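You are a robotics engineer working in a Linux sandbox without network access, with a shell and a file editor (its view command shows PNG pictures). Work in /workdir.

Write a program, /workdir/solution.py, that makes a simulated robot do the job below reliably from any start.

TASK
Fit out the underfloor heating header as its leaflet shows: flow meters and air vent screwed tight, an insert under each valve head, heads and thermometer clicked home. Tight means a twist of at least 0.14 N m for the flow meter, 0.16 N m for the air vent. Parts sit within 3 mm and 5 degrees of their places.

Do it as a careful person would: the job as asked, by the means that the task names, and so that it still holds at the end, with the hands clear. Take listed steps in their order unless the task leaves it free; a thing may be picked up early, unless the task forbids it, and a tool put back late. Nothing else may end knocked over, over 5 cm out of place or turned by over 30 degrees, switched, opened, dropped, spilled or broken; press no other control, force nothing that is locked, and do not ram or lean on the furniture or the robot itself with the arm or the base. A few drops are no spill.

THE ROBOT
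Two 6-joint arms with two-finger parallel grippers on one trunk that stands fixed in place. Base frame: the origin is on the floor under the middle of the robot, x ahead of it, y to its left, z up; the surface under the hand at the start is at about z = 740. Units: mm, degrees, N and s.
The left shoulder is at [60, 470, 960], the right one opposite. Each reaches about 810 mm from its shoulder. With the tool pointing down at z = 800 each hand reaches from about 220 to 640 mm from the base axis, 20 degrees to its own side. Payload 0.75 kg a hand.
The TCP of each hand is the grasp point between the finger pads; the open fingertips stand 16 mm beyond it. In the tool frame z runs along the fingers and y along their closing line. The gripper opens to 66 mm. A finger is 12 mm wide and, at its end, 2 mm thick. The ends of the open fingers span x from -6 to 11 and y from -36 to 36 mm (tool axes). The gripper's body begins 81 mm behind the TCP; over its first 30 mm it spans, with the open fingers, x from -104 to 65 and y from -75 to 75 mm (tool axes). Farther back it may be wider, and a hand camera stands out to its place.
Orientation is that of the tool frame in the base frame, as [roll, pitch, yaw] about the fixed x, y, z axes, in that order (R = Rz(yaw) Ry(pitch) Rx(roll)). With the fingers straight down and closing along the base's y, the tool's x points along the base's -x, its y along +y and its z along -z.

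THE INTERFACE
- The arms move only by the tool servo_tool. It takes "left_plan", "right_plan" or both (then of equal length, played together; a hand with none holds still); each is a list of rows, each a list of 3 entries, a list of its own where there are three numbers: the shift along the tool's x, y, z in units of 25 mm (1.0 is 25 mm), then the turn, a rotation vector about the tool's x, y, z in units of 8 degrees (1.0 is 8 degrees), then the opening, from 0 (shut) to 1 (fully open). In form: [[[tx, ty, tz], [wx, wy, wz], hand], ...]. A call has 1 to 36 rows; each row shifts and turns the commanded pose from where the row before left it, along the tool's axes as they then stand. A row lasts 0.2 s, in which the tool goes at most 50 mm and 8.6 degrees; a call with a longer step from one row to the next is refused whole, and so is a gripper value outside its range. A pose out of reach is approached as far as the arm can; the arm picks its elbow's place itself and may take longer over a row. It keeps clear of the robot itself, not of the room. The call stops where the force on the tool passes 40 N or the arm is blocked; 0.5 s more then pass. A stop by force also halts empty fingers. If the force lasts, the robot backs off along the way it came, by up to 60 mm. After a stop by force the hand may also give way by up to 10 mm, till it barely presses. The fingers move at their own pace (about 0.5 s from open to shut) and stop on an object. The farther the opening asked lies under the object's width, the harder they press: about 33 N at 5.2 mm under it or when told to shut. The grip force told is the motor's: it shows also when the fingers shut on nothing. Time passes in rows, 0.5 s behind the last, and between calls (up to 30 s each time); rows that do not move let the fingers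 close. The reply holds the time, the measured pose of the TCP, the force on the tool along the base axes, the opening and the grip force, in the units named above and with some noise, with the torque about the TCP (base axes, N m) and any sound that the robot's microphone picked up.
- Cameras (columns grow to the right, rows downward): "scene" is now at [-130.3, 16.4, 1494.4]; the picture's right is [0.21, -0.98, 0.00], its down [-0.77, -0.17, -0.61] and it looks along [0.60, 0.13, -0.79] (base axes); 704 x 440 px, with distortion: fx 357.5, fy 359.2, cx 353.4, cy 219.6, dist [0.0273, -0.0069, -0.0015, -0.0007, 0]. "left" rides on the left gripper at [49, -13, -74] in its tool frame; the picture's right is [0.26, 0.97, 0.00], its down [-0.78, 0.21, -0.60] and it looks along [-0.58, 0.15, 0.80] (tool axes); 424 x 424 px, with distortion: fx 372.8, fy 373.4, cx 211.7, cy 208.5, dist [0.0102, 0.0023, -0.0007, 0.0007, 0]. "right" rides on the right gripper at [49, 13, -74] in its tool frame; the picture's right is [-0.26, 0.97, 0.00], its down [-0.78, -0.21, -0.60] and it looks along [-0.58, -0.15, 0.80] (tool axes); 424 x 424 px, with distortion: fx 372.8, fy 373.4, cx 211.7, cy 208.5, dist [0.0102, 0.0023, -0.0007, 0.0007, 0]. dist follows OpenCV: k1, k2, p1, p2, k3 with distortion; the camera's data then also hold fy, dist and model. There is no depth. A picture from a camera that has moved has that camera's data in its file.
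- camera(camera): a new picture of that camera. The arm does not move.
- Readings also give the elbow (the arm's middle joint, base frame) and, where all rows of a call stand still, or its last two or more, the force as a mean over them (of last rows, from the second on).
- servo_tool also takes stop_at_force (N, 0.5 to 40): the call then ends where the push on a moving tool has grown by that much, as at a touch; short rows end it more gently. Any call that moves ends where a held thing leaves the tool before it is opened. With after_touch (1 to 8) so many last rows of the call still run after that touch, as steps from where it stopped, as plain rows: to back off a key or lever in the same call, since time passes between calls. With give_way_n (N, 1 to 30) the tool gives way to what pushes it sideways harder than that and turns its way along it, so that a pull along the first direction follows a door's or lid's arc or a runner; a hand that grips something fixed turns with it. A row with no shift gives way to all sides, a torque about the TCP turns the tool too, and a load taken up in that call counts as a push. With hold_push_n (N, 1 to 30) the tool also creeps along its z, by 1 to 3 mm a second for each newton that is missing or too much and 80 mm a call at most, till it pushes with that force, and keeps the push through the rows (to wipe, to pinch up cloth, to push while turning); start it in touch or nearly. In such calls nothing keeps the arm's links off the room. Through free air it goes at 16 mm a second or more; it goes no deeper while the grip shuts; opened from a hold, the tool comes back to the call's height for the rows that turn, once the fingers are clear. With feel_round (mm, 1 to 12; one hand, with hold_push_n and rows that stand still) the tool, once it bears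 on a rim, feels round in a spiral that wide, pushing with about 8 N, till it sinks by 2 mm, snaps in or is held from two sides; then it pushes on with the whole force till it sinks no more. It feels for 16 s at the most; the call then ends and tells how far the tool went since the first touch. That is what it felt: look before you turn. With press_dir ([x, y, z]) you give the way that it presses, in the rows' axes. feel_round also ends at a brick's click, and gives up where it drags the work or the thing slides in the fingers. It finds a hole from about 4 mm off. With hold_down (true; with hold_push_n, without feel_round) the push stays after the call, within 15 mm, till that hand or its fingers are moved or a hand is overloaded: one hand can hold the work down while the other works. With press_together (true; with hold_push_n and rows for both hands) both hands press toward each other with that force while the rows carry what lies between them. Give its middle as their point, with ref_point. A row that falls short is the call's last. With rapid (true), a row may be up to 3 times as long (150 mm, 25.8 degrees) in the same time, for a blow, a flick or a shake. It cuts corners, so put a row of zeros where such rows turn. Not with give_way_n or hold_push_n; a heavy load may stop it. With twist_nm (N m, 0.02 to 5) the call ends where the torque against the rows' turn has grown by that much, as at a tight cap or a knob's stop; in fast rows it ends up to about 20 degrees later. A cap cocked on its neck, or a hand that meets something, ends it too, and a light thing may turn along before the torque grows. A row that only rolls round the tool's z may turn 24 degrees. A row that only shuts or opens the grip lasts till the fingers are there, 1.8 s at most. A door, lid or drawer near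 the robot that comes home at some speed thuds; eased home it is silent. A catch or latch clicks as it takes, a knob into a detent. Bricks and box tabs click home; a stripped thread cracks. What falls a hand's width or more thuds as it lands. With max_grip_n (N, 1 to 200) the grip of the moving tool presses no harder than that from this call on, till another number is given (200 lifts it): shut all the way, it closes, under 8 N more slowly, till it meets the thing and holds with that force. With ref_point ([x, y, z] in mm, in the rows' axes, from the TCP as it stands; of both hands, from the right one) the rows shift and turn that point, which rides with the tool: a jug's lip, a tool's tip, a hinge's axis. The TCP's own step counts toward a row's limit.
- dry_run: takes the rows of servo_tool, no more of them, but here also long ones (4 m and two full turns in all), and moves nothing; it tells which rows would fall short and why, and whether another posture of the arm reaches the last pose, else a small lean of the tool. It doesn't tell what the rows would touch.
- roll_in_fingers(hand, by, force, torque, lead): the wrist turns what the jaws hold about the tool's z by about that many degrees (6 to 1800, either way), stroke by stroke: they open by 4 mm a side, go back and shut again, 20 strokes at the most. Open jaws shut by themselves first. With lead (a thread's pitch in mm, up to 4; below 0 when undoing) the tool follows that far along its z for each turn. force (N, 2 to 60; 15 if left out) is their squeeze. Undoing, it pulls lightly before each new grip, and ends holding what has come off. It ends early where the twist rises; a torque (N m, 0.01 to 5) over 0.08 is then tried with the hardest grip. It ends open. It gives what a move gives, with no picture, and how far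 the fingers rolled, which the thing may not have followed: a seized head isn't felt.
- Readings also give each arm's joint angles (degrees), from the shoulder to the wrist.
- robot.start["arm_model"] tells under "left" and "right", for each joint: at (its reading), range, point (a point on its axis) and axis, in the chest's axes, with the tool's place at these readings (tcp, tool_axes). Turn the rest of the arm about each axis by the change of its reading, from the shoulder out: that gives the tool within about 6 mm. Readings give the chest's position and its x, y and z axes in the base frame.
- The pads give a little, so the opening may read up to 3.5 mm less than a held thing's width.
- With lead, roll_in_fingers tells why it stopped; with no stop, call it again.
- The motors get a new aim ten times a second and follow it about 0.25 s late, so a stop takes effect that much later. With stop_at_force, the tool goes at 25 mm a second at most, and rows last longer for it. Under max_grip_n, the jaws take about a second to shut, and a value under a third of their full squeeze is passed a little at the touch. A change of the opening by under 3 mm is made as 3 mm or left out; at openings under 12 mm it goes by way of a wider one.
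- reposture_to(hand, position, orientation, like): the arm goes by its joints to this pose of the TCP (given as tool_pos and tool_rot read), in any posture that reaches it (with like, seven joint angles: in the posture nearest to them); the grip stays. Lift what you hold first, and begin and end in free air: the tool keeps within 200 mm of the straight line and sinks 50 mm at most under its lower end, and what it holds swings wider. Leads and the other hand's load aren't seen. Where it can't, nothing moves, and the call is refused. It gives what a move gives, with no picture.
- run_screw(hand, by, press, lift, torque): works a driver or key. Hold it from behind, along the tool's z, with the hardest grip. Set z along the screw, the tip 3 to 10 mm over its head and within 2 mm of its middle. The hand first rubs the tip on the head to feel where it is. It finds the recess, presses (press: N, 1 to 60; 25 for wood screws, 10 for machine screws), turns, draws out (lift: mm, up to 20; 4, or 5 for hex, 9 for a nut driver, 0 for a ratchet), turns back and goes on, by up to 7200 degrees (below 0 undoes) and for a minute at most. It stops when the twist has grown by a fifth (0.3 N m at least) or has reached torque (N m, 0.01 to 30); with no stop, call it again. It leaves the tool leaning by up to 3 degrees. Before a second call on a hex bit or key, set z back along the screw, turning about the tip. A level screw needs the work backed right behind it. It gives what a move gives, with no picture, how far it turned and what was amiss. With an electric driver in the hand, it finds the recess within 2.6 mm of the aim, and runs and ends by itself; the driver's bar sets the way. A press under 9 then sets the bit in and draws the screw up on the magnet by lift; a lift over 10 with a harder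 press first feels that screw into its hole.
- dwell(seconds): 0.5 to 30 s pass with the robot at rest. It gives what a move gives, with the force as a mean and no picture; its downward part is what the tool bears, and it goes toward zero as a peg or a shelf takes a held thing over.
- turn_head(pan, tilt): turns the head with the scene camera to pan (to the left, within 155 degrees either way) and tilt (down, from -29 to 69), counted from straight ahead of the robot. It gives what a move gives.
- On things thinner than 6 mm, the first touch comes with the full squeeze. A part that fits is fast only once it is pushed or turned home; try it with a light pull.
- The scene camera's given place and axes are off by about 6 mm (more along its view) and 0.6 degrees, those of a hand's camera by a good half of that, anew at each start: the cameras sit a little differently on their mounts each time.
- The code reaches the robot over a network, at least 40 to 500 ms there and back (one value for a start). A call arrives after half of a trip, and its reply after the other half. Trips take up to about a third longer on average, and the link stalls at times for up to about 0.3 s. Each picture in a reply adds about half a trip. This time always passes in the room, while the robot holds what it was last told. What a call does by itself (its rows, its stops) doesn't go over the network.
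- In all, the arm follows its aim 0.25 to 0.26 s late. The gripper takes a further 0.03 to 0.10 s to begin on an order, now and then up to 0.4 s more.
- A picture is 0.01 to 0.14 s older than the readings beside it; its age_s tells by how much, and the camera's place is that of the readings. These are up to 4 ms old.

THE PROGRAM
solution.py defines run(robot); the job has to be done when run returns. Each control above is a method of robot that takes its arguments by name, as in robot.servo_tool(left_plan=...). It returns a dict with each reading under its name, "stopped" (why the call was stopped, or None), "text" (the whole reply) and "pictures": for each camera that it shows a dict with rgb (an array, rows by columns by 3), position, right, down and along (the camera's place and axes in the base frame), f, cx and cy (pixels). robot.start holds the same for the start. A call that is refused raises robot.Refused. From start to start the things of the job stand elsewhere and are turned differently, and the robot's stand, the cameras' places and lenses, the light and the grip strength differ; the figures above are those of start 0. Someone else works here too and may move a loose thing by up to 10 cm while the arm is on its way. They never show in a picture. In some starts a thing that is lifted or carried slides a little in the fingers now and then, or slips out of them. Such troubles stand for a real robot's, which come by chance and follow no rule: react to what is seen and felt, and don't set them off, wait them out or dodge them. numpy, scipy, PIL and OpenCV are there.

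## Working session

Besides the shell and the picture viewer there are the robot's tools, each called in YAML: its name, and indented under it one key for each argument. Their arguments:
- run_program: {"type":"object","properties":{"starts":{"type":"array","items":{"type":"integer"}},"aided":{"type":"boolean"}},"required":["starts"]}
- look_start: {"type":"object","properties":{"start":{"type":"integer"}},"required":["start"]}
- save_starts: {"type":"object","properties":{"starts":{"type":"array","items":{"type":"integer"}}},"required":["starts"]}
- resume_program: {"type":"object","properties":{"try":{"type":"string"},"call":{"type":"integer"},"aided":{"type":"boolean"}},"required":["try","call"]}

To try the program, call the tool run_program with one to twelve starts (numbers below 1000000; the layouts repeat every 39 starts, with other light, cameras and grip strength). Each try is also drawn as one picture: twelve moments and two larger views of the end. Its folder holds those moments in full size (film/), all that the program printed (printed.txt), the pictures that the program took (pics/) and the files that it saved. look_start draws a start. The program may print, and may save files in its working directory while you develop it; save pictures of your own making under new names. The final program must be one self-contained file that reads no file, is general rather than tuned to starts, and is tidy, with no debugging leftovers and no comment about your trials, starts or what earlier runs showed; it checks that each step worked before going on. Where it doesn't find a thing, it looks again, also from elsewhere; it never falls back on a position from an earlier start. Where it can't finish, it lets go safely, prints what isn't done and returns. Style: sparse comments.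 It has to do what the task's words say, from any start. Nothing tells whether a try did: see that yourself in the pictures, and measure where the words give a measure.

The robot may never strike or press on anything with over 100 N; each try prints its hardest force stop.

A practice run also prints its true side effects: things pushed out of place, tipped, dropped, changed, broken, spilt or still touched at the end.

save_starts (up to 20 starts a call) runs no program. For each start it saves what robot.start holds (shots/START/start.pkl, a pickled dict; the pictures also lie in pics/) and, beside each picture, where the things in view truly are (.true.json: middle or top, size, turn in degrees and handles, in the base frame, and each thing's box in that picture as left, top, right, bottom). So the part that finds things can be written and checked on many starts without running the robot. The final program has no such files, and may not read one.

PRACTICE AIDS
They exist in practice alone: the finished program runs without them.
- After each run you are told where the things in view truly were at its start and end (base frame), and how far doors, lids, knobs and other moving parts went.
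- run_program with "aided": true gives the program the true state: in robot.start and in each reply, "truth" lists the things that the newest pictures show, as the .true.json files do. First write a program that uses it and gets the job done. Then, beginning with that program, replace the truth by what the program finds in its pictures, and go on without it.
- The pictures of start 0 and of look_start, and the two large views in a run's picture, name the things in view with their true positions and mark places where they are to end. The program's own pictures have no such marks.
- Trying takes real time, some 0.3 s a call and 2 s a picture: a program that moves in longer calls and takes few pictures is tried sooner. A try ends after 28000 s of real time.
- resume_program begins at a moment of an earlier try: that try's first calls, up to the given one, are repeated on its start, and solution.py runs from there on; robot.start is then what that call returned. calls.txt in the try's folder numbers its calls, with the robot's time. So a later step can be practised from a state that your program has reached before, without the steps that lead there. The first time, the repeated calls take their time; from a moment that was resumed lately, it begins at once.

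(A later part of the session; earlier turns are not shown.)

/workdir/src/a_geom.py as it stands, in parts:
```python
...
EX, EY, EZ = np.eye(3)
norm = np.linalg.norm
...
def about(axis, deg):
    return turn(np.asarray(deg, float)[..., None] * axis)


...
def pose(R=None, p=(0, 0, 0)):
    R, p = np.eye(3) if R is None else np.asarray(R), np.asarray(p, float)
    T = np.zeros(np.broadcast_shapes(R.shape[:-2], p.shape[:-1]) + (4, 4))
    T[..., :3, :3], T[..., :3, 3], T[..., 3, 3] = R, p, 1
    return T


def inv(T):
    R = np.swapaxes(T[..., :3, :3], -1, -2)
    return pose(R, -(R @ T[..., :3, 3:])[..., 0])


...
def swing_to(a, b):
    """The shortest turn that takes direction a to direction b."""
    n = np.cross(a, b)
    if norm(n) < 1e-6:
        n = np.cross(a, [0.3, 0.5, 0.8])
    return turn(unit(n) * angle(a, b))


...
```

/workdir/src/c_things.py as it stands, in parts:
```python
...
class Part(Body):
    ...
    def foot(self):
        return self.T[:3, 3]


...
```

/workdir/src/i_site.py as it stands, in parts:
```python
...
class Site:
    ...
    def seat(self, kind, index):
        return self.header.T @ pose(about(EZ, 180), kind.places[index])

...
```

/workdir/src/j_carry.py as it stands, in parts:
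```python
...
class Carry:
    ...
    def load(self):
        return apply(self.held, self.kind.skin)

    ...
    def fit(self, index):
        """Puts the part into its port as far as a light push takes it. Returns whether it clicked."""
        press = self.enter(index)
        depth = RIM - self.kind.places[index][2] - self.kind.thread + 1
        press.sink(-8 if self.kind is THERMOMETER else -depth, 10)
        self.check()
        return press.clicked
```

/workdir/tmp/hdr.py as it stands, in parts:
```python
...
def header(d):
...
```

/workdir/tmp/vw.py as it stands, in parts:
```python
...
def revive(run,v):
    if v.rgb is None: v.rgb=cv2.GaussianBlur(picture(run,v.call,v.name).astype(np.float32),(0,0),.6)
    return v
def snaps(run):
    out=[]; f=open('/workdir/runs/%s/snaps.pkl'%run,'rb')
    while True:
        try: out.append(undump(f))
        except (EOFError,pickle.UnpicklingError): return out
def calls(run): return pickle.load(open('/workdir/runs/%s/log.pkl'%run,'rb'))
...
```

```bash
cd /workdir && export OMP_NUM_THREADS=1 OPENBLAS_NUM_THREADS=1 && ls runs | tail -5 && python3 tmp/sm.py 024 | cut -c1-260; cat tmp/tt.py
```

```text
021_start0
022_start0
023_start0
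024_start1
024_start2
024_start1
  20 calibrated left 7 [-0.2 -0.1 -0.3 1.4 -0.9 -5.3] [559.7 -33.1 740.3 0.0 0.0 -0.0]
  36 calibrated right 7 [-0.2 0.0 -0.1 -0.8 0.6 2.0] [557.9 -34.3 740.5 0.0 0.0 -0.3]
  1245 END t 2481.70 cpu 156.97
  71 mete2 pk2 pt1 pr1 ps0 st18 0.63 [-0.0 -0.3 0.1] tilt 0.23 rise 0.40 85 slid 0.40 [1.3 -0.2 2.4 1.6 20.8 0.3]; 146 stopped in row 12 ; 156 stopped in row 3 ; 160 stopped in row 18 ; 166 stopped in row 6 ; 170 stopped in row 9 
  220 mete1 pk2 pt1 pr1 ps0 st21 0.61 [-0.6 0.0 -0.3] tilt 0.11  373 stopped in row 3 ; 377 TROUBLE the fingers have shut on nothing
  377 mete1 pk0 pt0 pr0 ps0 st12 0.58 [-0.4 -0.0 -0.3] tilt 0.19 rise 0.16 380 search1
  445 mete0 pk2 pt1 pr1 ps0 st18 0.54 [-0.4 -0.1 0.1] tilt 0.12 rise 0.37 563 stopped in row 13 ; 567 stopped in row 10 
  599 vent0 pk1 pt0 pr1 ps0 st18 0.45 [-0.1 -0.2 0.1] tilt 0.62 rise 0.34 
  733 inse2 pk1 pt0 pr1 ps1 st0 0.40 [-0.1 -0.0 0.5] tilt 2.90  
  804 inse1 pk1 pt0 pr1 ps3 st0 0.45 [-0.1 0.2 0.4] tilt 2.05  
  918 inse0 pk1 pt0 pr1 ps1 st0 0.44 [0.1 0.1 0.6] tilt 2.11  
  986 head0 pk1 pt0 pr1 ps1 st0 0.70 [-0.3 -0.3 0.5] tilt 0.41  1044 snap
  1052 head1 pk1 pt0 pr1 ps1 st0 0.62 [-0.3 -0.2 0.6] tilt 1.91  1109 snap
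  1118 head2 pk1 pt0 pr1 ps1 st0 0.62 [-0.6 -0.4 0.2] tilt 0.37  1172 snap
  1180 ther0 pk1 pt0 pr1 ps1 st0 0.75 [0.3 0.8 -0.4] tilt 0.09 spin 0.31  1194 slid 0.76 [-2.2 0.0 2.6 0.2 0.4 0.3]; 1236 snap; 1237 stopped in row 5 
  true: hea z837 t0 hea z837 t1 hea z837 t0 ins z823 t5 ins z823 t3 ins z822 t2 met z844 t0 met z844 t0 met z844 t0 the z821 t0 y-91 ven z844 t0
024_start2
  22 calibrated left 7 [-1.1 -0.3 0.4 3.3 1.1 0.5] [552.8 -32.1 739.5 0.0 0.0 0.3]
  40 calibrated right 7 [0.8 0.3 -0.4 -0.1 -2.5 1.0] [560.9 -22.6 739.7 0.0 0.0 1.1]
  1206 END t 2402.40 cpu 119.97
  71 mete2 pk1 pt0 pr1 ps0 st18 0.63 [-0.2 -0.2 0.1] tilt 0.16 rise 0.62 96 stopped in row 5 ; 108 stopped in row 9 ; 112 stopped in row 8 ; 122 stopped in row 8 ; 126 stopped in row 10 ; 136 stopped in row 18 ; 158 stopped in row 18 ; 164 stopped in row 18 
  190 mete1 pk1 pt0 pr1 ps0 st2 0.59 [-0.3 -0.4 4.4] tilt 0.14  241 stopped in row 6 ; 245 TROUBLE the fingers have shut on nothing
  245 mete1 pk0 pt0 pr0 ps0 st3 0.59 [-0.3 0.2 4.1] tilt 0.54  248 search1; 269 stopped in row 9 ; 273 TROUBLE the fingers have shut on nothing
  273 mete1 pk0 pt0 pr0 ps0 st20 0.56 [-0.7 -0.0 -0.3] tilt 0.26 rise 0.74 276 search1; 289 stopped in row 3 ; 301 stopped in row 3 ; 307 stopped in row 15 ; 329 stopped in row 7 ; 351 stopped in row 3 
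  377 mete0 pk2 pt1 pr1 ps0 st18 0.52 [-0.4 -0.2 -0.0] tilt 0.18 rise 0.36 443 stopped in row 7 ; 465 stopped in row 10 ; 471 stopped in row 8 ; 499 stopped in row 9 
  525 vent0 pk2 pt1 pr1 ps0 st18 0.44 [-0.2 -0.5 0.3] tilt 0.24 rise 0.22 
  679 inse2 pk1 pt0 pr1 ps1 st0 0.45 [-0.2 -0.0 0.0] tilt 0.45  
  746 inse1 pk1 pt0 pr1 ps1 st0 0.50 [-0.0 -0.0 -0.3] tilt 0.66  
  809 inse0 pk1 pt0 pr0 ps0 st0   822 slid 0.52 [-2.7 -0.4 -1.9 0.7 1.3 0.0]; 825 TROUBLE a straight move leaves the arm's reach
  825 inse0 pk1 pt1 pr1 ps2 st0 0.36 [-0.1 -0.0 0.5] tilt 2.92  930 stopped in row 3 
  938 head0 pk1 pt0 pr1 ps1 st0 0.46 [-0.2 0.1 -0.1] tilt 0.12  994 snap
  1002 head1 pk1 pt0 pr1 ps1 st0 0.61 [-0.2 -0.1 1.0] tilt 2.39  1005 search3; 1072 snap
  1080 head2 pk1 pt0 pr1 ps1 st0 0.61 [-0.3 -0.1 0.3] tilt 0.81  1136 snap
  1144 ther0 pk1 pt0 pr1 ps1 st0 0.76 [0.3 0.7 0.2] tilt 1.56 spin -0.57  1197 snap
  true: hea z837 t0 hea z838 t2 hea z837 t0 ins z823 t5 ins z822 t0 ins z822 t0 met z844 t0 met z844 t0 met z844 t0 the z821 t2 y-91 ven z844 t0
import sys,pickle
run,name=sys.argv[1],sys.argv[2]; last={}
for n,k,a,r in pickle.load(open('/workdir/runs/%s/log.pkl'%run,'rb')):
    for t in r.get('truth') or []:
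        if name in t['name'] and t['centre'][2]>815 and t['centre'][2]<852:
            key=round(t['centre'][1]/27); v=(t['centre'],t['tilt'],t['foot_top_z'],t['yaw'])
            if last.get(key)!=v: print(n,*v); last[key]=v
```

```bash
cd /workdir && awk '$1>=745 && $1<=806' runs/024_start1/log.txt | cut -c1-170 | head -70
```

```text
745   shut 20.10 32.40
747     in hand 0.42 slid [-1.7 0.2 -0.4 -0.1 0.2 0.0] slant 49.98 w 20.10
747   seat cost 2.02 0.53
747 @ held t 1707.30 cpu 117.83
749     in hand 0.59 slid [-0.1 -0.0 -0.0 0.3 -0.1 0.0] slant 49.91 w 20.10
751     in hand 0.59 slid [-0.0 -0.0 -0.0 -0.1 -0.1 0.0] slant 49.81 w 20.10
751     header 0.35 [-0.2 0.3 0.3 0.0 0.1 0.0]
751    over 26 [-1.4 -0.3 22.9 -0.4 0.3 -0.2]
753     in hand 0.56 slid [-0.0 0.0 0.0 -0.0 -0.1 -0.0] slant 49.68 w 20.10
753     header 0.42 [0.1 0.3 -0.2 -0.0 0.0 -0.0]
753    over 12 [0.1 -0.4 14.8 0.1 -0.5 0.1]
754    nudged [-1.5 1.0 6.2 0.1 -0.0 0.5]
755    nudged [-0.1 -0.4 4.8 0.0 -0.1 0.5]
756      F 0.00 off [1.4 0.7 5.4] [-0.6 0.1 0.1] bias [0.0 0.0 0.0] [-2.7 -4.7 4.0] 20.10
757      F 2.50 off [-1.1 -1.8 -0.6] [0.1 -0.2 0.1] bias [-0.5 -0.1 0.0] [5.2 1.8 3.7] 20.10
758      F 2.50 off [-0.2 0.0 -2.7] [0.0 -0.1 0.3] bias [-0.1 0.6 0.0] [-10.1 -13.6 8.0] 20.10
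759      F 2.50 off [0.6 0.8 -3.7] [-0.0 -0.0 0.3] bias [-0.1 0.6 0.0] [-12.1 -15.9 8.0] 20.10
760      F 2.50 off [0.2 0.6 -4.7] [0.0 -0.2 0.4] bias [-0.2 0.4 0.0] [-0.3 -0.3 6.2] 20.10
761     in hand 0.52 slid [-0.3 0.0 0.1 -0.1 -0.2 -0.0] slant 49.49 w 20.10
761    set [-0.3 0.5 -4.7 -0.0 0.0 -0.3]
762      F 2.50 off [0.3 0.7 -4.8] [0.0 -0.2 0.3] bias [-0.2 0.3 0.0] [-0.9 -0.2 8.8] 20.10
763      F 5.00 off [0.3 0.6 -5.5] [-0.0 -0.0 0.0] bias [-0.2 0.2 0.0] [2.1 2.3 9.2] 20.10
764      F 5.00 off [0.3 0.6 -5.5] [-0.0 -0.0 0.0] bias [-0.2 0.2 0.0] [-1.4 -0.8 10.2] 20.10
765      F 7.50 off [-0.5 -0.1 -7.2] [0.2 -0.2 -0.2] bias [-0.2 0.2 0.0] [-2.0 -2.6 9.8] 20.10
766      F 7.50 off [-0.5 -0.2 -7.4] [0.2 -0.2 -0.1] bias [-0.2 0.2 0.0] [-2.9 -4.3 14.0] 20.10
767      F 10.00 off [-0.2 -0.0 -7.6] [0.0 -0.1 -0.1] bias [-0.2 0.2 0.0] [-1.7 -4.7 14.3] 20.10
771     header 0.38 [-0.4 0.6 0.3 -0.1 0.1 0.0]
771    stands 0.43 [-0.1 -0.0 10.3] tilt 0.58 spin 167.90
771 @ placed t 1737.20 cpu 118.64
771   press right slant 44.00
774     header 0.38 [-0.1 0.3 0.2 -0.1 0.1 -0.0]
774    stands 0.44 [-0.0 -0.0 10.3] tilt 0.58 spin 167.92
779      F 0.00 off [-0.8 0.9 12.6] [-0.2 -0.1 0.3] bias [-0.3 0.4 0.0] [0.9 1.5 3.5] 10.30
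780      F 0.00 off [-0.7 1.0 11.2] [-0.3 0.1 0.1] bias [-0.1 0.2 0.0] [1.7 1.9 5.7] 10.30
781      F 0.00 off [-0.7 1.0 11.0] [-0.4 0.2 0.0] bias [0.0 -0.0 0.0] [3.4 4.4 5.5] 10.30
782      F 2.50 off [-0.8 1.0 10.8] [-0.2 0.5 -0.0] bias [0.1 -0.3 0.0] [-2.7 -6.2 7.8] 10.30
783      F 5.00 off [-0.9 1.1 10.8] [-0.1 0.5 -0.1] bias [0.3 -0.6 0.0] [-4.8 -3.6 10.0] 10.30
784      F 7.50 off [-0.2 1.3 10.2] [-0.4 0.3 -0.3] bias [0.5 -0.9 0.0] [2.8 5.7 11.3] 10.30
785      F 10.00 off [-0.9 0.5 9.6] [-0.4 0.2 0.2] bias [0.5 -1.2 0.0] [0.4 3.5 14.6] 10.30
786      F 12.50 off [-1.5 0.5 8.7] [-0.4 0.1 0.0] bias [0.7 -1.3 0.0] [3.3 7.4 17.0] 10.30
787      F 12.50 off [0.5 1.5 6.9] [-0.3 -0.1 0.2] bias [1.2 -1.3 0.0] [-10.8 -10.9 14.4] 10.30
788      F 12.50 off [-0.2 0.2 3.2] [-0.5 0.3 0.1] bias [1.2 -1.8 0.0] [6.6 11.1 16.0] 10.30
789      F 12.50 off [-0.5 0.4 2.4] [-0.5 0.4 -0.0] bias [1.2 -1.8 0.0] [-1.1 -0.1 15.7] 10.30
790      F 12.50 off [-0.7 0.4 2.3] [-0.5 0.3 -0.1] bias [1.2 -1.8 0.0] [-4.0 -3.6 16.3] 10.30
791      F 15.00 off [-0.8 0.5 2.1] [-0.5 0.3 -0.2] bias [1.3 -1.8 0.0] [5.9 9.6 17.2] 10.30
792      F 17.50 off [-0.7 0.2 1.7] [-0.5 0.3 -0.2] bias [1.4 -1.8 0.0] [0.0 1.4 19.6] 10.30
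793      F 20.00 off [-0.7 0.1 1.5] [-0.5 0.1 -0.2] bias [1.5 -1.8 0.0] [-2.9 -2.7 21.8] 10.30
794      F 22.50 off [-0.7 0.1 1.3] [-0.7 0.0 -0.0] bias [1.6 -1.8 0.0] [-1.0 0.4 23.2] 10.30
795      F 25.00 off [-0.9 -0.1 1.2] [-0.6 -0.0 0.5] bias [1.8 -1.8 0.0] [-7.2 -9.3 23.8] 10.30
796      F 27.50 off [-0.8 0.2 1.0] [-0.4 -0.2 0.4] bias [1.9 -1.8 0.0] [-9.8 -11.2 25.7] 10.60
797      F 32.50 off [-0.7 0.2 0.7] [-0.5 -0.2 0.5] bias [2.1 -1.8 0.0] [0.4 3.0 31.0] 10.60
798      F 35.00 off [-0.7 0.3 0.6] [-0.7 -0.3 0.8] bias [2.2 -1.8 0.0] [1.3 4.0 32.2] 10.60
804     header 0.36 [0.2 0.4 0.1 -0.1 0.1 -0.0]
804    stands 0.40 [-0.1 -0.0 0.5] tilt 2.90 spin 167.91
804 == valve insert 1
804 @ begin t 1784.40 cpu 119.62
804  pick left [441.8 306.3 764.3] slant 50 cost 2.74 1.70 open 14.00 True False
```

```bash
cd /workdir && python3 tmp/tt.py 024_start1 insert | head -50; echo; python3 tmp/tt.py 024_start2 insert | head -40; python3 - <<'E'
import pickle
for n,k,a,r in pickle.load(open('/workdir/runs/024_start1/log.pkl','rb')):
    if n==804:
        for t in r['truth']:
            if 'insert' in t['name']: print(t)
E
```

```text
746 [405.0, -7.0, 817.0] 0 [799.0, 835.0] 76.0
754 [514.0, -54.0, 846.0] 1 [828.0, 864.0] 64.0
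755 [515.0, -55.0, 845.0] 1 [827.0, 863.0] 64.0
756 [516.0, -54.0, 845.0] 1 [827.0, 863.0] 63.0
757 [514.0, -57.0, 839.0] 1 [821.0, 858.0] 63.0
758 [515.0, -55.0, 837.0] 1 [819.0, 856.0] 63.0
759 [515.0, -54.0, 836.0] 1 [818.0, 854.0] 63.0
760 [515.0, -54.0, 835.0] 1 [817.0, 854.0] 63.0
762 [515.0, -54.0, 835.0] 1 [817.0, 853.0] 63.0
763 [515.0, -54.0, 835.0] 1 [816.0, 853.0] 63.0
765 [514.0, -55.0, 833.0] 0 [815.0, 851.0] 63.0
767 [515.0, -55.0, 833.0] 1 [814.0, 851.0] 63.0
782 [514.0, -55.0, 832.0] 0 [814.0, 850.0] 63.0
783 [514.0, -55.0, 832.0] 1 [814.0, 851.0] 63.0
784 [515.0, -55.0, 832.0] 1 [814.0, 850.0] 64.0
785 [514.0, -56.0, 831.0] 2 [813.0, 850.0] 63.0
786 [514.0, -56.0, 831.0] 3 [812.0, 849.0] 63.0
787 [515.0, -55.0, 829.0] 2 [810.0, 847.0] 63.0
788 [515.0, -56.0, 825.0] 4 [806.0, 844.0] 63.0
789 [514.0, -56.0, 824.0] 5 [805.0, 843.0] 64.0
791 [514.0, -55.0, 824.0] 5 [805.0, 843.0] 64.0
792 [514.0, -55.0, 824.0] 5 [804.0, 843.0] 64.0
795 [514.0, -55.0, 823.0] 5 [804.0, 843.0] 64.0
796 [514.0, -55.0, 823.0] 5 [804.0, 842.0] 64.0
819 [441.0, 313.0, 818.0] 1 [800.0, 837.0] 67.0
828 [514.0, 1.0, 848.0] 1 [829.0, 866.0] 106.0
829 [514.0, 0.0, 847.0] 1 [828.0, 865.0] 106.0
830 [515.0, 0.0, 844.0] 0 [826.0, 862.0] 106.0
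831 [515.0, 0.0, 841.0] 0 [823.0, 859.0] 106.0
832 [515.0, -1.0, 838.0] 0 [820.0, 856.0] 106.0
835 [514.0, 0.0, 835.0] 0 [817.0, 853.0] 106.0
839 [514.0, 0.0, 835.0] 1 [817.0, 853.0] 106.0
840 [515.0, 0.0, 833.0] 1 [815.0, 851.0] 106.0
841 [515.0, 0.0, 832.0] 1 [814.0, 851.0] 106.0
842 [515.0, 0.0, 832.0] 1 [814.0, 850.0] 106.0
862 [514.0, 0.0, 829.0] 5 [810.0, 848.0] 106.0
863 [514.0, 0.0, 826.0] 6 [807.0, 845.0] 106.0
864 [514.0, 0.0, 825.0] 6 [806.0, 844.0] 105.0
865 [514.0, 0.0, 824.0] 6 [805.0, 844.0] 105.0
866 [514.0, 0.0, 824.0] 5 [805.0, 844.0] 105.0
867 [514.0, 0.0, 824.0] 5 [805.0, 843.0] 105.0
891 [514.0, 1.0, 824.0] 5 [805.0, 843.0] 105.0
892 [514.0, 1.0, 824.0] 5 [804.0, 843.0] 105.0
893 [515.0, 0.0, 823.0] 3 [804.0, 842.0] 105.0
894 [515.0, 0.0, 823.0] 3 [804.0, 841.0] 105.0
930 [628.0, 207.0, 820.0] 1 [801.0, 838.0] -136.0
937 [514.0, 55.0, 851.0] 1 [833.0, 869.0] 155.0
938 [514.0, 55.0, 851.0] 1 [832.0, 869.0] 155.0
939 [514.0, 54.0, 846.0] 1 [828.0, 864.0] 155.0
940 [514.0, 55.0, 841.0] 2 [823.0, 860.0] 155.0

694 [392.0, 275.0, 818.0] 2 [800.0, 836.0] -95.0
702 [514.0, -55.0, 845.0] 1 [827.0, 863.0] -45.0
703 [515.0, -54.0, 843.0] 1 [825.0, 861.0] -45.0
704 [518.0, -55.0, 843.0] 1 [825.0, 861.0] -45.0
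705 [515.0, -54.0, 838.0] 1 [820.0, 856.0] -45.0
706 [516.0, -55.0, 838.0] 2 [819.0, 856.0] -46.0
707 [516.0, -55.0, 837.0] 3 [819.0, 856.0] -46.0
708 [516.0, -55.0, 835.0] 3 [816.0, 854.0] -46.0
712 [515.0, -54.0, 833.0] 1 [814.0, 851.0] -46.0
729 [515.0, -54.0, 832.0] 1 [814.0, 851.0] -46.0
731 [515.0, -54.0, 832.0] 1 [814.0, 850.0] -46.0
732 [515.0, -54.0, 831.0] 3 [813.0, 850.0] -46.0
733 [514.0, -53.0, 829.0] 9 [809.0, 849.0] -45.0
734 [515.0, -54.0, 828.0] 7 [809.0, 848.0] -45.0
735 [515.0, -54.0, 825.0] 5 [806.0, 844.0] -46.0
736 [515.0, -54.0, 823.0] 5 [804.0, 842.0] -46.0
737 [515.0, -55.0, 822.0] 3 [804.0, 841.0] -46.0
738 [515.0, -55.0, 822.0] 0 [804.0, 840.0] -46.0
759 [415.0, 99.0, 818.0] 1 [800.0, 836.0] 152.0
768 [514.0, -1.0, 846.0] 1 [828.0, 864.0] -139.0
769 [515.0, 0.0, 845.0] 0 [826.0, 863.0] -139.0
770 [516.0, 1.0, 844.0] 0 [826.0, 862.0] -138.0
771 [516.0, 1.0, 841.0] 0 [823.0, 859.0] -138.0
772 [515.0, 1.0, 838.0] 0 [820.0, 856.0] -138.0
773 [515.0, 0.0, 838.0] 0 [819.0, 856.0] -138.0
774 [515.0, 0.0, 836.0] 1 [818.0, 855.0] -139.0
777 [515.0, -1.0, 835.0] 1 [817.0, 853.0] -139.0
778 [515.0, -1.0, 835.0] 1 [816.0, 853.0] -139.0
779 [515.0, 0.0, 832.0] 1 [814.0, 851.0] -139.0
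781 [515.0, 0.0, 832.0] 0 [814.0, 850.0] -139.0
796 [514.0, 0.0, 832.0] 0 [814.0, 850.0] -139.0
799 [514.0, 1.0, 832.0] 1 [813.0, 850.0] -139.0
801 [515.0, 0.0, 822.0] 2 [804.0, 841.0] -139.0
802 [515.0, 0.0, 822.0] 0 [804.0, 840.0] -139.0
821 [755.0, 269.0, 818.0] 2 [800.0, 837.0] -171.0
847 [360.0, 111.0, 816.0] 0 [798.0, 834.0] 103.0
848 [360.0, 111.0, 816.0] 0 [798.0, 835.0] 103.0
849 [468.0, 106.0, 851.0] 25 [828.0, 874.0] 179.0
856 [515.0, 54.0, 850.0] 1 [832.0, 868.0] -166.0
857 [515.0, 56.0, 847.0] 0 [829.0, 865.0] -166.0
{'name': 'valve insert', 'centre': [514.0, -55.0, 823.0], 'size': [22.0, 22.0, 36.0], 'yaw': 64.0, 'tilt': 5, 'foot_top_z': [804.0, 842.0]}
{'name': 'valve insert', 'centre': [438.0, 310.0, 758.0], 'size': [22.0, 22.0, 36.0], 'yaw': 66.0, 'tilt': 0, 'foot_top_z': [740.0, 776.0]}
```

```bash
cd /workdir && cat tmp/vw.py tmp/crop.py; cat src/a_geom.py | sed -n 1,180p | grep -n "^def \|^class \|    def " 
```

```text
exec(open('/workdir/tmp/lib.py').read())
_keep=(dbg,snap,dbg_set)
exec(open('/workdir/tmp/dev.py').read())
dbg,snap,dbg_set=_keep
@functools.lru_cache(None)
def picmap(run):
    f=sorted(glob.glob('/workdir/runs/%s/pics/*.png'%run),key=lambda x:int(os.path.basename(x).split('_')[0]))
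    c=[int(l.split()[0]) for l in open('/workdir/runs/%s/calls.txt'%run) if l.split()[-1]=='camera']
    return dict(zip(c[::-1],f[::-1]))
def picture(run,call,name):
    f=picmap(run)[call]; assert name in f
    return cv2.imread(f)[...,::-1]
def revive(run,v):
    if v.rgb is None: v.rgb=cv2.GaussianBlur(picture(run,v.call,v.name).astype(np.float32),(0,0),.6)
    return v
def snaps(run):
    out=[]; f=open('/workdir/runs/%s/snaps.pkl'%run,'rb')
    while True:
        try: out.append(undump(f))
        except (EOFError,pickle.UnpicklingError): return out
def calls(run): return pickle.load(open('/workdir/runs/%s/log.pkl'%run,'rb'))
def show(run,ns,s=1.5,cols=3,raw=False):
    S=snaps(run); ims=[]
    for n in ns:
        here=[x for x in S if x[0]==n]
        for _,tag,views,bodies,others in here[-1:]:
            for v in views:
                revive(run,v)
                if raw: ims.append(overlay(v,[],(),s,text=str(n)))
                ims.append(overlay(v,bodies,[o for o in others],s,text='%d %s'%(v.call,tag)))
    return ims
if __name__=='__main__' and sys.argv[0].endswith('vw.py'):
    a=sys.argv; opt=dict(x.split('=') for x in a[2:] if '=' in x)
    sheet(show(a[1],[int(x) for x in a[2:] if '=' not in x],float(opt.get('s',1.2)),raw='raw' in opt),int(opt.get('c',3)))
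exec(open('/workdir/tmp/vw.py').read())
def crop(v,P,r=70,s=4,bodies=(),others=(),text=''):
    uv=v.project(P).round().astype(int); x0,y0=np.clip(uv-r,0,424-2*r)
    im=canvas(v,s)
    for b in bodies:
        o=Outline(v,b,[x for x in list(bodies)+list(others) if x is not b],2.0); dots(im,o.uv,s,np.where(o.plain[:,None],(255,0,255),(0,255,0)))
    im=im[y0*s:(y0+2*r)*s,x0*s:(x0+2*r)*s][::-1,::-1].copy()
    cv2.putText(im,text,(3,16),0,.55,(255,255,0),1); return im
if sys.argv[0].endswith('crop.py'):
    a=sys.argv; opt=dict(x.split('=') for x in a[2:] if '=' in x); S=snaps(a[1]); ims=[]
    for n in [int(x) for x in a[2:] if '=' not in x]:
        _,tag,views,bodies,others=[x for x in S if x[0]==n][-1]; v=revive(a[1],views[0]); b=bodies[0]
        P=apply(b.T,b.kind.length*float(opt.get('z',.4))*EZ); r=int(opt.get('r',75)); s=int(opt.get('s',3))
        if opt.get('raw','1')=='1': ims.append(crop(v,P,r,s,text=str(n)))
        if opt.get('ov','1')=='1': ims.append(crop(v,P,r,s,bodies,others,'%d %s'%(n,tag)))
    sheet(ims,int(opt.get('c',4)))
16:class Trouble(Exception):
22:def unit(v):
27:def turn(v):
31:def turn_of(R):
35:def about(axis, deg):
39:def wrap(deg):
43:def angle(a, b):
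47:def heading(deg):
52:def bearing(v):
56:def pose(R=None, p=(0, 0, 0)):
63:def inv(T):
68:def rigid(T):
74:def apply(T, P):
78:def twist(x):
82:def twist_of(T):
86:def shifted(T, d):
90:def spun(T, deg):
94:def swing_to(a, b):
102:def along(p, axis):
106:def blend(A, B, f):
111:def grid(*ranges):
115:def span(reach, step):
124:class Chain:
127:    def __init__(self, model, chest):
137:    def frames(self, q):
147:    def forward(self, q):
150:    def jacobian(self, q):
158:    def load(self, q):
166:    def inverse(self, T):
```

```bash
cd /workdir && export OMP_NUM_THREADS=1 OPENBLAS_NUM_THREADS=1 && cat > tmp/t_tilt.py <<'E'
exec(open('/workdir/tmp/vw.py').read())
for run in sys.argv[1:]:
    tr={n:r.get('truth') or [] for n,k,a,r in calls(run)}
    for n,tag,views,bodies,others in snaps(run):
        if tag!='measure' or bodies[0].kind.thread: continue
        v=revive(run,views[0]); seen,header=bodies; kind=seen.kind
        t=[t for t in tr.get(n,[]) if t['name']==kind.name and norm(np.array(t['centre'][:2])-seen.foot[:2])<25]
        places=[header.T@pose(about(EZ,180),p) for p in kind.places]; seat=min(places,key=lambda s:norm(s[:3,3]-seen.foot))
        h=seen.foot[2]-seat[2,3]
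        def rep(b): 
            T=inv(seat)@b.T; return '[%4.1f %4.1f|%4.1f %4.1f z%4.1f]'%(*np.degrees(T[:2,2]),*T[:3,3])
        out=[rep(seen)]
        for sp,pz in (((.4,.4,3,8,8,.01),6),((.25,.25,3,15,15,.01),6),((1.5,1.5,3,15,15,.01),6)):
            b=Part(kind,seen.T); near=pose(seat[:3,:3],seat[:3,3]+h*EZ); near=pose(swing_to(seen.axis,EZ)@seen.T[:3,:3],near[:3,3])
            a=fit(b,[v],[header]+list(others),sp,((3,1.5),(3,1.0),(3,.8)),pivot=near@pose(None,[0,0,pz]),near=near)[0]
            out.append(rep(b))
        print(n,kind.name[-4:],'true',t and (t[0]['tilt'],t[0]['centre'][2]),*out)
E
python3 tmp/t_tilt.py 024_start1 024_start2
```

```text
771 sert true (1, 833.0) [ 0.6  0.1| 0.1  0.0 z10.3] [ 0.7  0.1|-0.1  0.0 z10.2] [ 0.7  0.2|-0.1  0.0 z10.2] [ 0.7  0.0|-0.2  0.1 z10.2]
774 sert true (1, 833.0) [ 0.6  0.1| 0.0  0.0 z10.3] [ 0.8  0.0|-0.1  0.0 z10.3] [ 0.9  0.1|-0.1  0.0 z10.3] [ 0.9 -0.0|-0.1  0.0 z10.3]
804 sert true (5, 823.0) [ 2.6  1.3| 0.1  0.0 z 0.5] [ 4.0  1.6|-0.4 -0.1 z 0.5] [ 4.1  1.7|-0.4 -0.1 z 0.5] [ 4.5  1.2|-0.7  0.1 z 0.5]
845 sert true (1, 832.0) [ 0.2  0.1| 0.1  0.1 z 9.9] [ 0.3  0.2| 0.0  0.1 z 9.9] [ 0.4  0.4|-0.0  0.0 z 9.9] [ 0.2  0.0| 0.2  0.2 z10.0]
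848 sert true (1, 832.0) [ 0.1  0.0| 0.1  0.2 z10.2] [ 0.2  0.1| 0.0  0.2 z10.1] [ 0.2  0.4|-0.0  0.0 z10.1] [ 0.1 -0.1| 0.4  0.2 z10.2]
875 sert true (5, 824.0) [ 3.8 -1.5| 0.2 -0.1 z 2.1] [ 5.0 -1.9|-0.5  0.2 z 2.0] [ 5.0 -1.9|-0.5  0.2 z 2.0] [ 5.0 -1.8|-0.5  0.1 z 2.0]
878 sert true (5, 824.0) [ 2.9 -1.4| 0.2 -0.2 z 1.9] [ 4.1 -2.1|-0.4  0.2 z 1.9] [ 4.3 -2.1|-0.5  0.2 z 1.9] [ 4.2 -2.3|-0.3  0.2 z 2.0]
901 sert true (3, 823.0) [ 1.6 -1.6| 0.0 -0.1 z 0.8] [ 2.4 -2.2|-0.3  0.2 z 0.9] [ 2.5 -2.3|-0.3  0.2 z 0.9] [ 2.2 -3.4|-0.2  0.7 z 1.1]
904 sert true (3, 823.0) [ 1.0 -1.6| 0.0 -0.1 z 0.2] [ 1.3 -2.2|-0.1  0.2 z 0.2] [ 1.4 -2.2|-0.1  0.2 z 0.2] [ 1.3 -2.2|-0.1  0.1 z 0.2]
918 sert true (3, 823.0) [ 0.9 -1.8| 0.1 -0.2 z 0.4] [ 1.4 -2.3|-0.1  0.2 z 0.2] [ 1.4 -2.3|-0.1  0.2 z 0.2] [ 1.3 -2.3|-0.1  0.2 z 0.3]
953 sert true (7, 834.0) [-1.2  4.4|-0.1  0.9 z11.4] [-1.3  6.0| 0.3 -0.6 z11.9] [-1.1  6.2| 0.2 -0.7 z11.9] [-1.9  5.8| 0.6 -0.4 z11.8]
956 sert true (7, 834.0) [-1.8  4.5|-0.2  0.9 z11.8] [-2.0  6.0| 0.3 -0.6 z12.2] [-1.9  6.2| 0.2 -0.7 z12.2] [-2.3  5.9| 0.3 -0.3 z12.1]
986 sert true (2, 822.0) [ 1.5 -1.5|-0.1 -0.1 z 0.6] [ 1.7 -2.5|-0.2  0.2 z 0.7] [ 1.7 -2.6|-0.2  0.2 z 0.7] [ 2.1 -1.9|-0.4  0.1 z 0.6]
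1026 head true (2, 841.0) [-0.8 -0.8| 0.1  0.3 z 4.4] [-0.9 -1.0| 0.2  0.3 z 4.4] [-0.9 -0.9| 0.1  0.2 z 4.3] [-1.0 -1.1| 0.2  0.5 z 4.4]
1030 head true (2, 841.0) [-0.7 -0.7| 0.4  0.6 z 4.0] [-0.7 -0.6| 0.4  0.4 z 3.9] [-0.5 -0.3| 0.2  0.2 z 3.9] [-0.8 -1.0| 0.5  0.8 z 4.0]
1052 head true (0, 837.0) [ 0.1  0.4| 0.3  0.3 z 0.5] [ 0.1  0.5| 0.2  0.2 z 0.5] [ 0.2  0.7| 0.2  0.1 z 0.5] [-0.0  0.3| 0.3  0.4 z 0.5]
1094 head true (1, 841.0) [-0.2  1.1| 0.2  0.3 z 3.7] [-0.2  1.2| 0.1  0.2 z 3.6] [-0.2  1.3| 0.1  0.1 z 3.6] [-0.2  1.1| 0.2  0.4 z 3.7]
1097 head true (1, 841.0) [-0.3  1.1| 0.3  0.4 z 3.6] [-0.2  1.1| 0.3  0.2 z 3.6] [-0.2  1.2| 0.2  0.1 z 3.5] [-0.3  0.9| 0.4  0.4 z 3.6]
1118 head true (1, 837.0) [ 0.5  1.8| 0.3  0.2 z 0.6] [ 0.6  1.9| 0.2  0.1 z 0.6] [ 0.7  2.0| 0.1  0.0 z 0.5] [ 0.5  1.8| 0.3  0.3 z 0.6]
1156 head true (4, 841.0) [-1.1 -2.6| 0.5  0.3 z 4.2] [-1.1 -3.0| 0.5  0.4 z 4.2] [-1.0 -3.0| 0.3  0.4 z 4.1] [-1.3 -3.0| 0.6  0.5 z 4.2]
1160 head true (4, 841.0) [-1.0 -2.3| 0.4  0.5 z 4.0] [-1.2 -2.7| 0.4  0.6 z 3.9] [-1.1 -2.6| 0.3  0.4 z 3.9] [-1.3 -2.8| 0.5  0.8 z 3.9]
1180 head true (0, 837.0) [ 0.1  0.4| 0.6  0.4 z 0.2] [ 0.2  0.3| 0.5  0.2 z 0.1] [ 0.5  0.2| 0.2  0.0 z-0.0] [ 0.0  0.3| 0.7  0.4 z 0.2]
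1216 eter true (1, 828.0) [ 0.2  0.5|-0.3 -0.8 z 6.1] [ 0.2  0.3|-0.2 -0.5 z 6.3] [ 0.1  0.1|-0.1 -0.2 z 6.5] [ 0.3  0.8|-0.4 -1.1 z 5.9]
1219 eter true (1, 828.0) [ 0.3  0.5|-0.4 -0.7 z 6.3] [ 0.2  0.4|-0.3 -0.5 z 6.5] [ 0.0  0.2|-0.1 -0.2 z 6.7] [ 0.5  0.8|-0.5 -1.1 z 6.1]
1243 eter true (0, 821.0) [-0.1 -0.1|-0.3 -0.8 z-0.4] [-0.2 -0.4|-0.1 -0.4 z-0.0] [-0.2 -0.6|-0.0 -0.1 z 0.2] [ 0.0  0.2|-0.4 -1.2 z-0.6]
717 sert true (1, 833.0) [ 1.3 -0.7| 0.0 -0.3 z10.1] [ 1.7 -0.7|-0.2 -0.1 z10.0] [ 1.7 -0.7|-0.2 -0.1 z10.0] [ 1.8 -0.6|-0.1 -0.2 z10.1]
721 sert true (1, 833.0) [ 1.1 -0.6|-0.1 -0.3 z10.5] [ 1.5 -0.5|-0.3 -0.1 z10.5] [ 1.4 -0.6|-0.3 -0.0 z10.5] [ 1.6 -0.5|-0.3 -0.3 z10.5]
746 sert true (0, 822.0) [ 0.3 -0.3| 0.2  0.0 z 0.0] [ 0.5 -0.4| 0.0  0.1 z 0.0] [ 0.6 -0.3|-0.0  0.0 z 0.0] [ 0.2 -0.5| 0.2  0.0 z 0.0]
785 sert true (0, 832.0) [ 0.6 -0.2| 0.1 -0.2 z 9.2] [ 0.7 -0.3|-0.1 -0.1 z 9.2] [ 0.8 -0.4|-0.1 -0.0 z 9.2] [ 0.6 -0.2| 0.2 -0.3 z 9.3]
788 sert true (0, 832.0) [ 0.3 -0.1| 0.1 -0.1 z 9.2] [ 0.4 -0.1|-0.1 -0.0 z 9.2] [ 0.4 -0.1|-0.1 -0.0 z 9.2] [ 0.4 -0.1| 0.1 -0.1 z 9.3]
809 sert true (0, 822.0) [ 0.4  0.6| 0.0  0.0 z-0.3] [ 0.5  0.7|-0.1 -0.0 z-0.3] [ 0.5  0.8|-0.1 -0.1 z-0.3] [ 0.5  0.5|-0.1  0.0 z-0.3]
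875 sert true (8, 834.0) [ 4.7 -3.0| 1.0 -0.4 z11.4] [ 8.3 -4.1|-0.9  0.2 z11.7] [ 8.4 -4.5|-0.9  0.4 z11.7] [ 8.3 -3.7|-0.8 -0.1 z11.7]
878 sert true (8, 834.0) [ 6.3 -2.9| 1.3 -0.5 z12.0] [ 8.3 -3.9|-0.9  0.1 z11.9] [ 8.5 -4.3|-0.9  0.3 z11.9] [ 8.3 -3.6|-0.7 -0.1 z11.9]
906 sert true (9, 829.0) [ 6.6 -1.1| 0.8 -0.1 z 7.4] [ 9.4 -1.4|-1.0  0.2 z 7.4] [ 9.5 -1.4|-1.0  0.2 z 7.4] [ 9.4 -1.4|-1.0  0.2 z 7.4]
909 sert true (9, 829.0) [ 2.9 -0.7| 0.6  0.0 z 6.7] [ 3.7 -1.0|-0.4  0.1 z 6.2] [ 3.7 -0.9|-0.4  0.1 z 6.2] [ 3.6 -1.1|-0.2  0.2 z 6.3]
938 sert true (5, 823.0) [ 2.7 -1.0| 0.1  0.0 z 0.5] [ 4.5 -1.5|-0.5  0.2 z 0.7] [ 4.6 -1.5|-0.5  0.2 z 0.7] [ 4.6 -1.9|-0.5  0.4 z 0.7]
979 head true (2, 841.0) [ 1.4  1.0| 0.1 -0.2 z 3.7] [ 1.6  1.0|-0.1 -0.2 z 3.7] [ 1.6  0.9|-0.1 -0.2 z 3.7] [ 1.5  1.0| 0.0 -0.3 z 3.7]
982 head true (2, 841.0) [ 1.6  0.9| 0.4 -0.3 z 4.1] [ 1.7  0.9| 0.2 -0.3 z 4.1] [ 1.9  0.7|-0.0 -0.2 z 4.0] [ 1.6  1.0| 0.4 -0.3 z 4.1]
1002 head true (0, 837.0) [-0.0 -0.1| 0.2 -0.1 z-0.1] [ 0.1 -0.1| 0.1 -0.1 z-0.1] [ 0.2 -0.2| 0.0 -0.1 z-0.1] [ 0.0 -0.1| 0.3 -0.2 z-0.1]
1053 head true (0, 842.0) [ 0.1  0.1| 0.3  0.1 z 5.4] [ 0.2  0.1| 0.2  0.0 z 5.3] [ 0.3  0.1| 0.1 -0.0 z 5.3] [ 0.1 -0.0| 0.3  0.1 z 5.3]
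1056 head true (0, 842.0) [ 0.1 -0.1| 0.4  0.2 z 5.5] [ 0.1 -0.1| 0.3  0.2 z 5.5] [ 0.2 -0.1| 0.2  0.1 z 5.5] [ 0.0 -0.2| 0.4  0.3 z 5.5]
1080 head true (2, 838.0) [ 1.4  1.9| 0.2  0.1 z 1.0] [ 1.5  2.0| 0.1 -0.1 z 0.9] [ 1.6  2.0|-0.0 -0.2 z 0.9] [ 1.5  2.0| 0.2  0.0 z 1.0]
1120 head true (1, 841.0) [-0.0 -0.5| 0.3  0.2 z 4.2] [ 0.0 -0.5| 0.3  0.1 z 4.1] [ 0.1 -0.5| 0.2  0.1 z 4.1] [-0.0 -0.5| 0.4  0.2 z 4.2]
1123 head true (1, 841.0) [-0.2 -0.7| 0.4  0.2 z 4.1] [-0.2 -0.7| 0.3  0.2 z 4.1] [-0.1 -0.7| 0.2  0.1 z 4.1] [-0.2 -0.8| 0.4  0.2 z 4.1]
1144 head true (0, 837.0) [ 0.5  0.6| 0.3  0.1 z 0.3] [ 0.6  0.7| 0.2  0.0 z 0.3] [ 0.7  0.7| 0.1 -0.1 z 0.3] [ 0.5  0.7| 0.3  0.1 z 0.3]
1178 eter true (1, 829.0) [ 0.4  0.4|-0.3 -0.5 z 7.4] [ 0.3  0.3|-0.2 -0.4 z 7.5] [ 0.3  0.0|-0.1 -0.1 z 7.7] [ 0.5  0.7|-0.5 -0.9 z 7.2]
1181 eter true (1, 829.0) [ 0.3  0.5|-0.3 -0.7 z 7.7] [ 0.2  0.3|-0.2 -0.5 z 7.9] [ 0.2  0.0|-0.1 -0.2 z 8.1] [ 0.3  0.7|-0.5 -1.0 z 7.5]
1205 eter true (2, 821.0) [ 1.1  1.1|-0.3 -0.7 z 0.2] [ 1.1  0.9|-0.3 -0.5 z 0.3] [ 1.1  0.7|-0.1 -0.2 z 0.5] [ 1.2  1.4|-0.5 -1.0 z-0.0]
```

```bash
cd /workdir && awk '$1>=936 && $1<=986' runs/024_start1/log.txt | cut -c1-130 | grep -v header; python3 tmp/tt.py 024_start1 insert | awk '$1>=938' | cut -d' ' -f1-5 | tr '\n' ';'
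```

```text
936     in hand 0.60 slid [-0.2 0.1 0.1 -0.2 -0.1 0.0] slant 50.75 w 20.50
936    over 26 [-1.3 1.9 24.3 -0.4 -0.3 0.3]
938     in hand 0.59 slid [-0.5 0.0 0.2 -0.4 -0.8 -0.0] slant 49.97 w 20.50
938    over 12 [-0.8 -0.9 11.1 -0.7 -0.5 0.3]
939    nudged [-0.0 -0.6 5.9 0.3 -0.3 0.1]
940      F 0.00 off [-0.7 0.8 1.4] [-0.1 -0.4 -0.2] bias [0.1 0.0 0.0] [-13.9 7.8 3.7] 20.50
941      F 0.00 off [0.7 1.2 -1.7] [0.2 -0.4 -0.4] bias [0.2 -0.2 0.0] [-12.9 8.4 3.9] 20.50
942      F 0.00 off [0.9 0.1 -2.3] [0.2 -0.2 -0.5] bias [0.1 -0.5 0.0] [-9.9 8.4 6.8] 20.50
943      F 2.50 off [0.9 -0.4 -2.7] [0.2 -0.1 -0.6] bias [-0.1 -0.5 0.0] [-4.5 5.6 7.0] 20.50
944      F 5.00 off [0.4 -0.6 -4.3] [-0.1 -0.1 -0.4] bias [-0.3 -0.5 0.0] [-9.4 6.0 7.6] 20.50
945     in hand 0.58 slid [0.0 0.0 0.1 -0.0 1.5 -0.0] slant 51.45 w 20.50
945    set [-0.3 0.3 -3.9 -0.0 1.5 0.4]
946      F 5.00 off [0.3 -0.5 -5.1] [-0.1 -0.1 -0.4] bias [-0.3 -0.5 0.0] [-11.5 8.8 10.7] 20.50
947      F 5.00 off [0.3 -0.7 -5.2] [-0.0 0.0 -0.4] bias [-0.3 -0.5 0.0] [-8.0 7.8 11.0] 20.50
948      F 7.50 off [0.6 -1.6 -5.6] [0.2 0.0 -0.2] bias [-0.3 -0.4 0.0] [-10.3 7.0 12.5] 20.50
949      F 10.00 off [0.5 -1.5 -6.1] [0.2 -0.0 -0.3] bias [-0.4 0.1 0.0] [6.4 -7.0 12.0] 20.50
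953    stands 0.42 [0.1 -0.9 11.4] tilt 4.58 spin 108.66
953 @ placed t 2025.40 cpu 131.82
953   press left slant 44.00
956    stands 0.48 [0.2 -0.9 11.8] tilt 4.87 spin 108.60
961      F 0.00 off [-0.3 -0.3 18.0] [0.0 0.1 -0.1] bias [0.0 0.5 0.0] [1.6 -2.5 3.8] 9.90
962      F 0.00 off [-0.8 -0.1 14.9] [-0.0 -0.1 0.1] bias [0.0 0.5 0.0] [-0.5 0.3 5.4] 9.90
963      F 0.00 off [-0.1 -0.0 13.1] [0.0 0.0 0.0] bias [0.2 0.5 0.0] [0.6 -0.1 5.2] 9.90
964      F 0.00 off [0.4 -0.4 12.8] [0.2 0.1 -0.2] bias [0.2 0.5 0.0] [-7.0 4.8 6.7] 9.90
965      F 2.50 off [0.8 -1.4 12.9] [0.5 0.2 -0.1] bias [0.2 0.5 0.0] [-0.3 -0.9 8.5] 9.90
966      F 5.00 off [0.3 -1.7 12.8] [0.7 0.2 0.0] bias [0.0 0.9 0.0] [4.0 -3.3 10.0] 9.90
967      F 7.50 off [0.7 -0.1 11.6] [0.4 0.2 -0.0] bias [0.0 1.5 0.0] [5.0 -3.4 12.7] 9.90
968      F 7.50 off [0.7 -0.1 11.6] [0.4 0.2 -0.0] bias [-0.1 1.5 0.0] [5.5 -3.9 13.1] 9.90
969      F 10.00 off [0.9 0.5 10.8] [0.4 0.0 -0.3] bias [-0.2 1.5 0.0] [4.7 -2.8 16.8] 9.90
970      F 10.00 off [0.9 0.5 10.8] [0.4 0.0 -0.3] bias [-0.4 1.5 0.0] [5.4 -2.9 16.4] 9.90
971      F 12.50 off [0.8 0.9 10.5] [0.3 -0.1 -0.3] bias [-0.6 1.5 0.0] [0.8 0.1 16.9] 9.90
972      F 15.00 off [0.3 3.2 8.1] [-0.1 -0.1 -0.2] bias [-0.8 1.4 0.0] [2.7 -1.3 20.8] 9.90
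973      F 15.00 off [0.7 2.1 7.9] [0.1 0.1 0.0] bias [-0.8 0.0 0.0] [-10.9 9.7 20.3] 9.90
974      F 17.50 off [1.1 0.7 6.8] [0.1 0.3 -0.0] bias [-0.9 -0.8 0.0] [-7.9 8.5 23.4] 9.90
975      F 17.50 off [0.8 1.0 5.8] [-0.1 0.1 -0.0] bias [-1.2 -0.9 0.0] [-7.2 6.4 22.1] 9.90
976      F 17.50 off [0.7 1.1 5.7] [-0.1 0.1 -0.0] bias [-1.3 -1.1 0.0] [-6.8 6.5 21.5] 9.90
977      F 20.00 off [0.4 1.7 1.4] [-0.2 0.1 -0.0] bias [-1.5 -1.4 0.0] [2.3 1.3 23.9] 9.90
978      F 20.00 off [0.7 0.9 0.7] [-0.1 0.2 -0.2] bias [-1.5 -2.0 0.0] [3.9 2.6 25.4] 9.90
979      F 22.50 off [0.8 0.6 0.6] [-0.1 0.4 -0.2] bias [-1.6 -2.2 0.0] [-3.0 5.4 27.8] 9.90
980      F 25.00 off [0.8 0.5 0.5] [-0.0 0.5 -0.0] bias [-1.7 -2.2 0.0] [0.0 3.4 29.7] 9.90
986    stands 0.44 [0.1 0.1 0.6] tilt 2.11 spin 108.55
986 == valve head 0
986 @ begin t 2071.50 cpu 133.02
986  pick right [523.7 -260.3 759.7] slant 50 cost 1.11 0.12 open 14.00 True False
938 [514.0, 55.0, 851.0] 1;939 [514.0, 54.0, 846.0] 1;940 [514.0, 55.0, 841.0] 2;941 [516.0, 56.0, 838.0] 1;942 [516.0, 55.0, 838.0] 1;943 [516.0, 54.0, 838.0] 3;944 [515.0, 54.0, 836.0] 3;946 [515.0, 54.0, 835.0] 3;947 [515.0, 54.0, 835.0] 4;948 [516.0, 53.0, 835.0] 6;949 [515.0, 53.0, 834.0] 7;950 [516.0, 53.0, 834.0] 7;967 [515.0, 55.0, 833.0] 1;969 [515.0, 55.0, 833.0] 1;971 [515.0, 56.0, 832.0] 3;972 [515.0, 57.0, 830.0] 9;973 [515.0, 56.0, 830.0] 7;974 [515.0, 55.0, 829.0] 2;975 [515.0, 55.0, 828.0] 4;977 [515.0, 56.0, 823.0] 5;978 [515.0, 55.0, 823.0] 3;979 [515.0, 55.0, 822.0] 2;
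```

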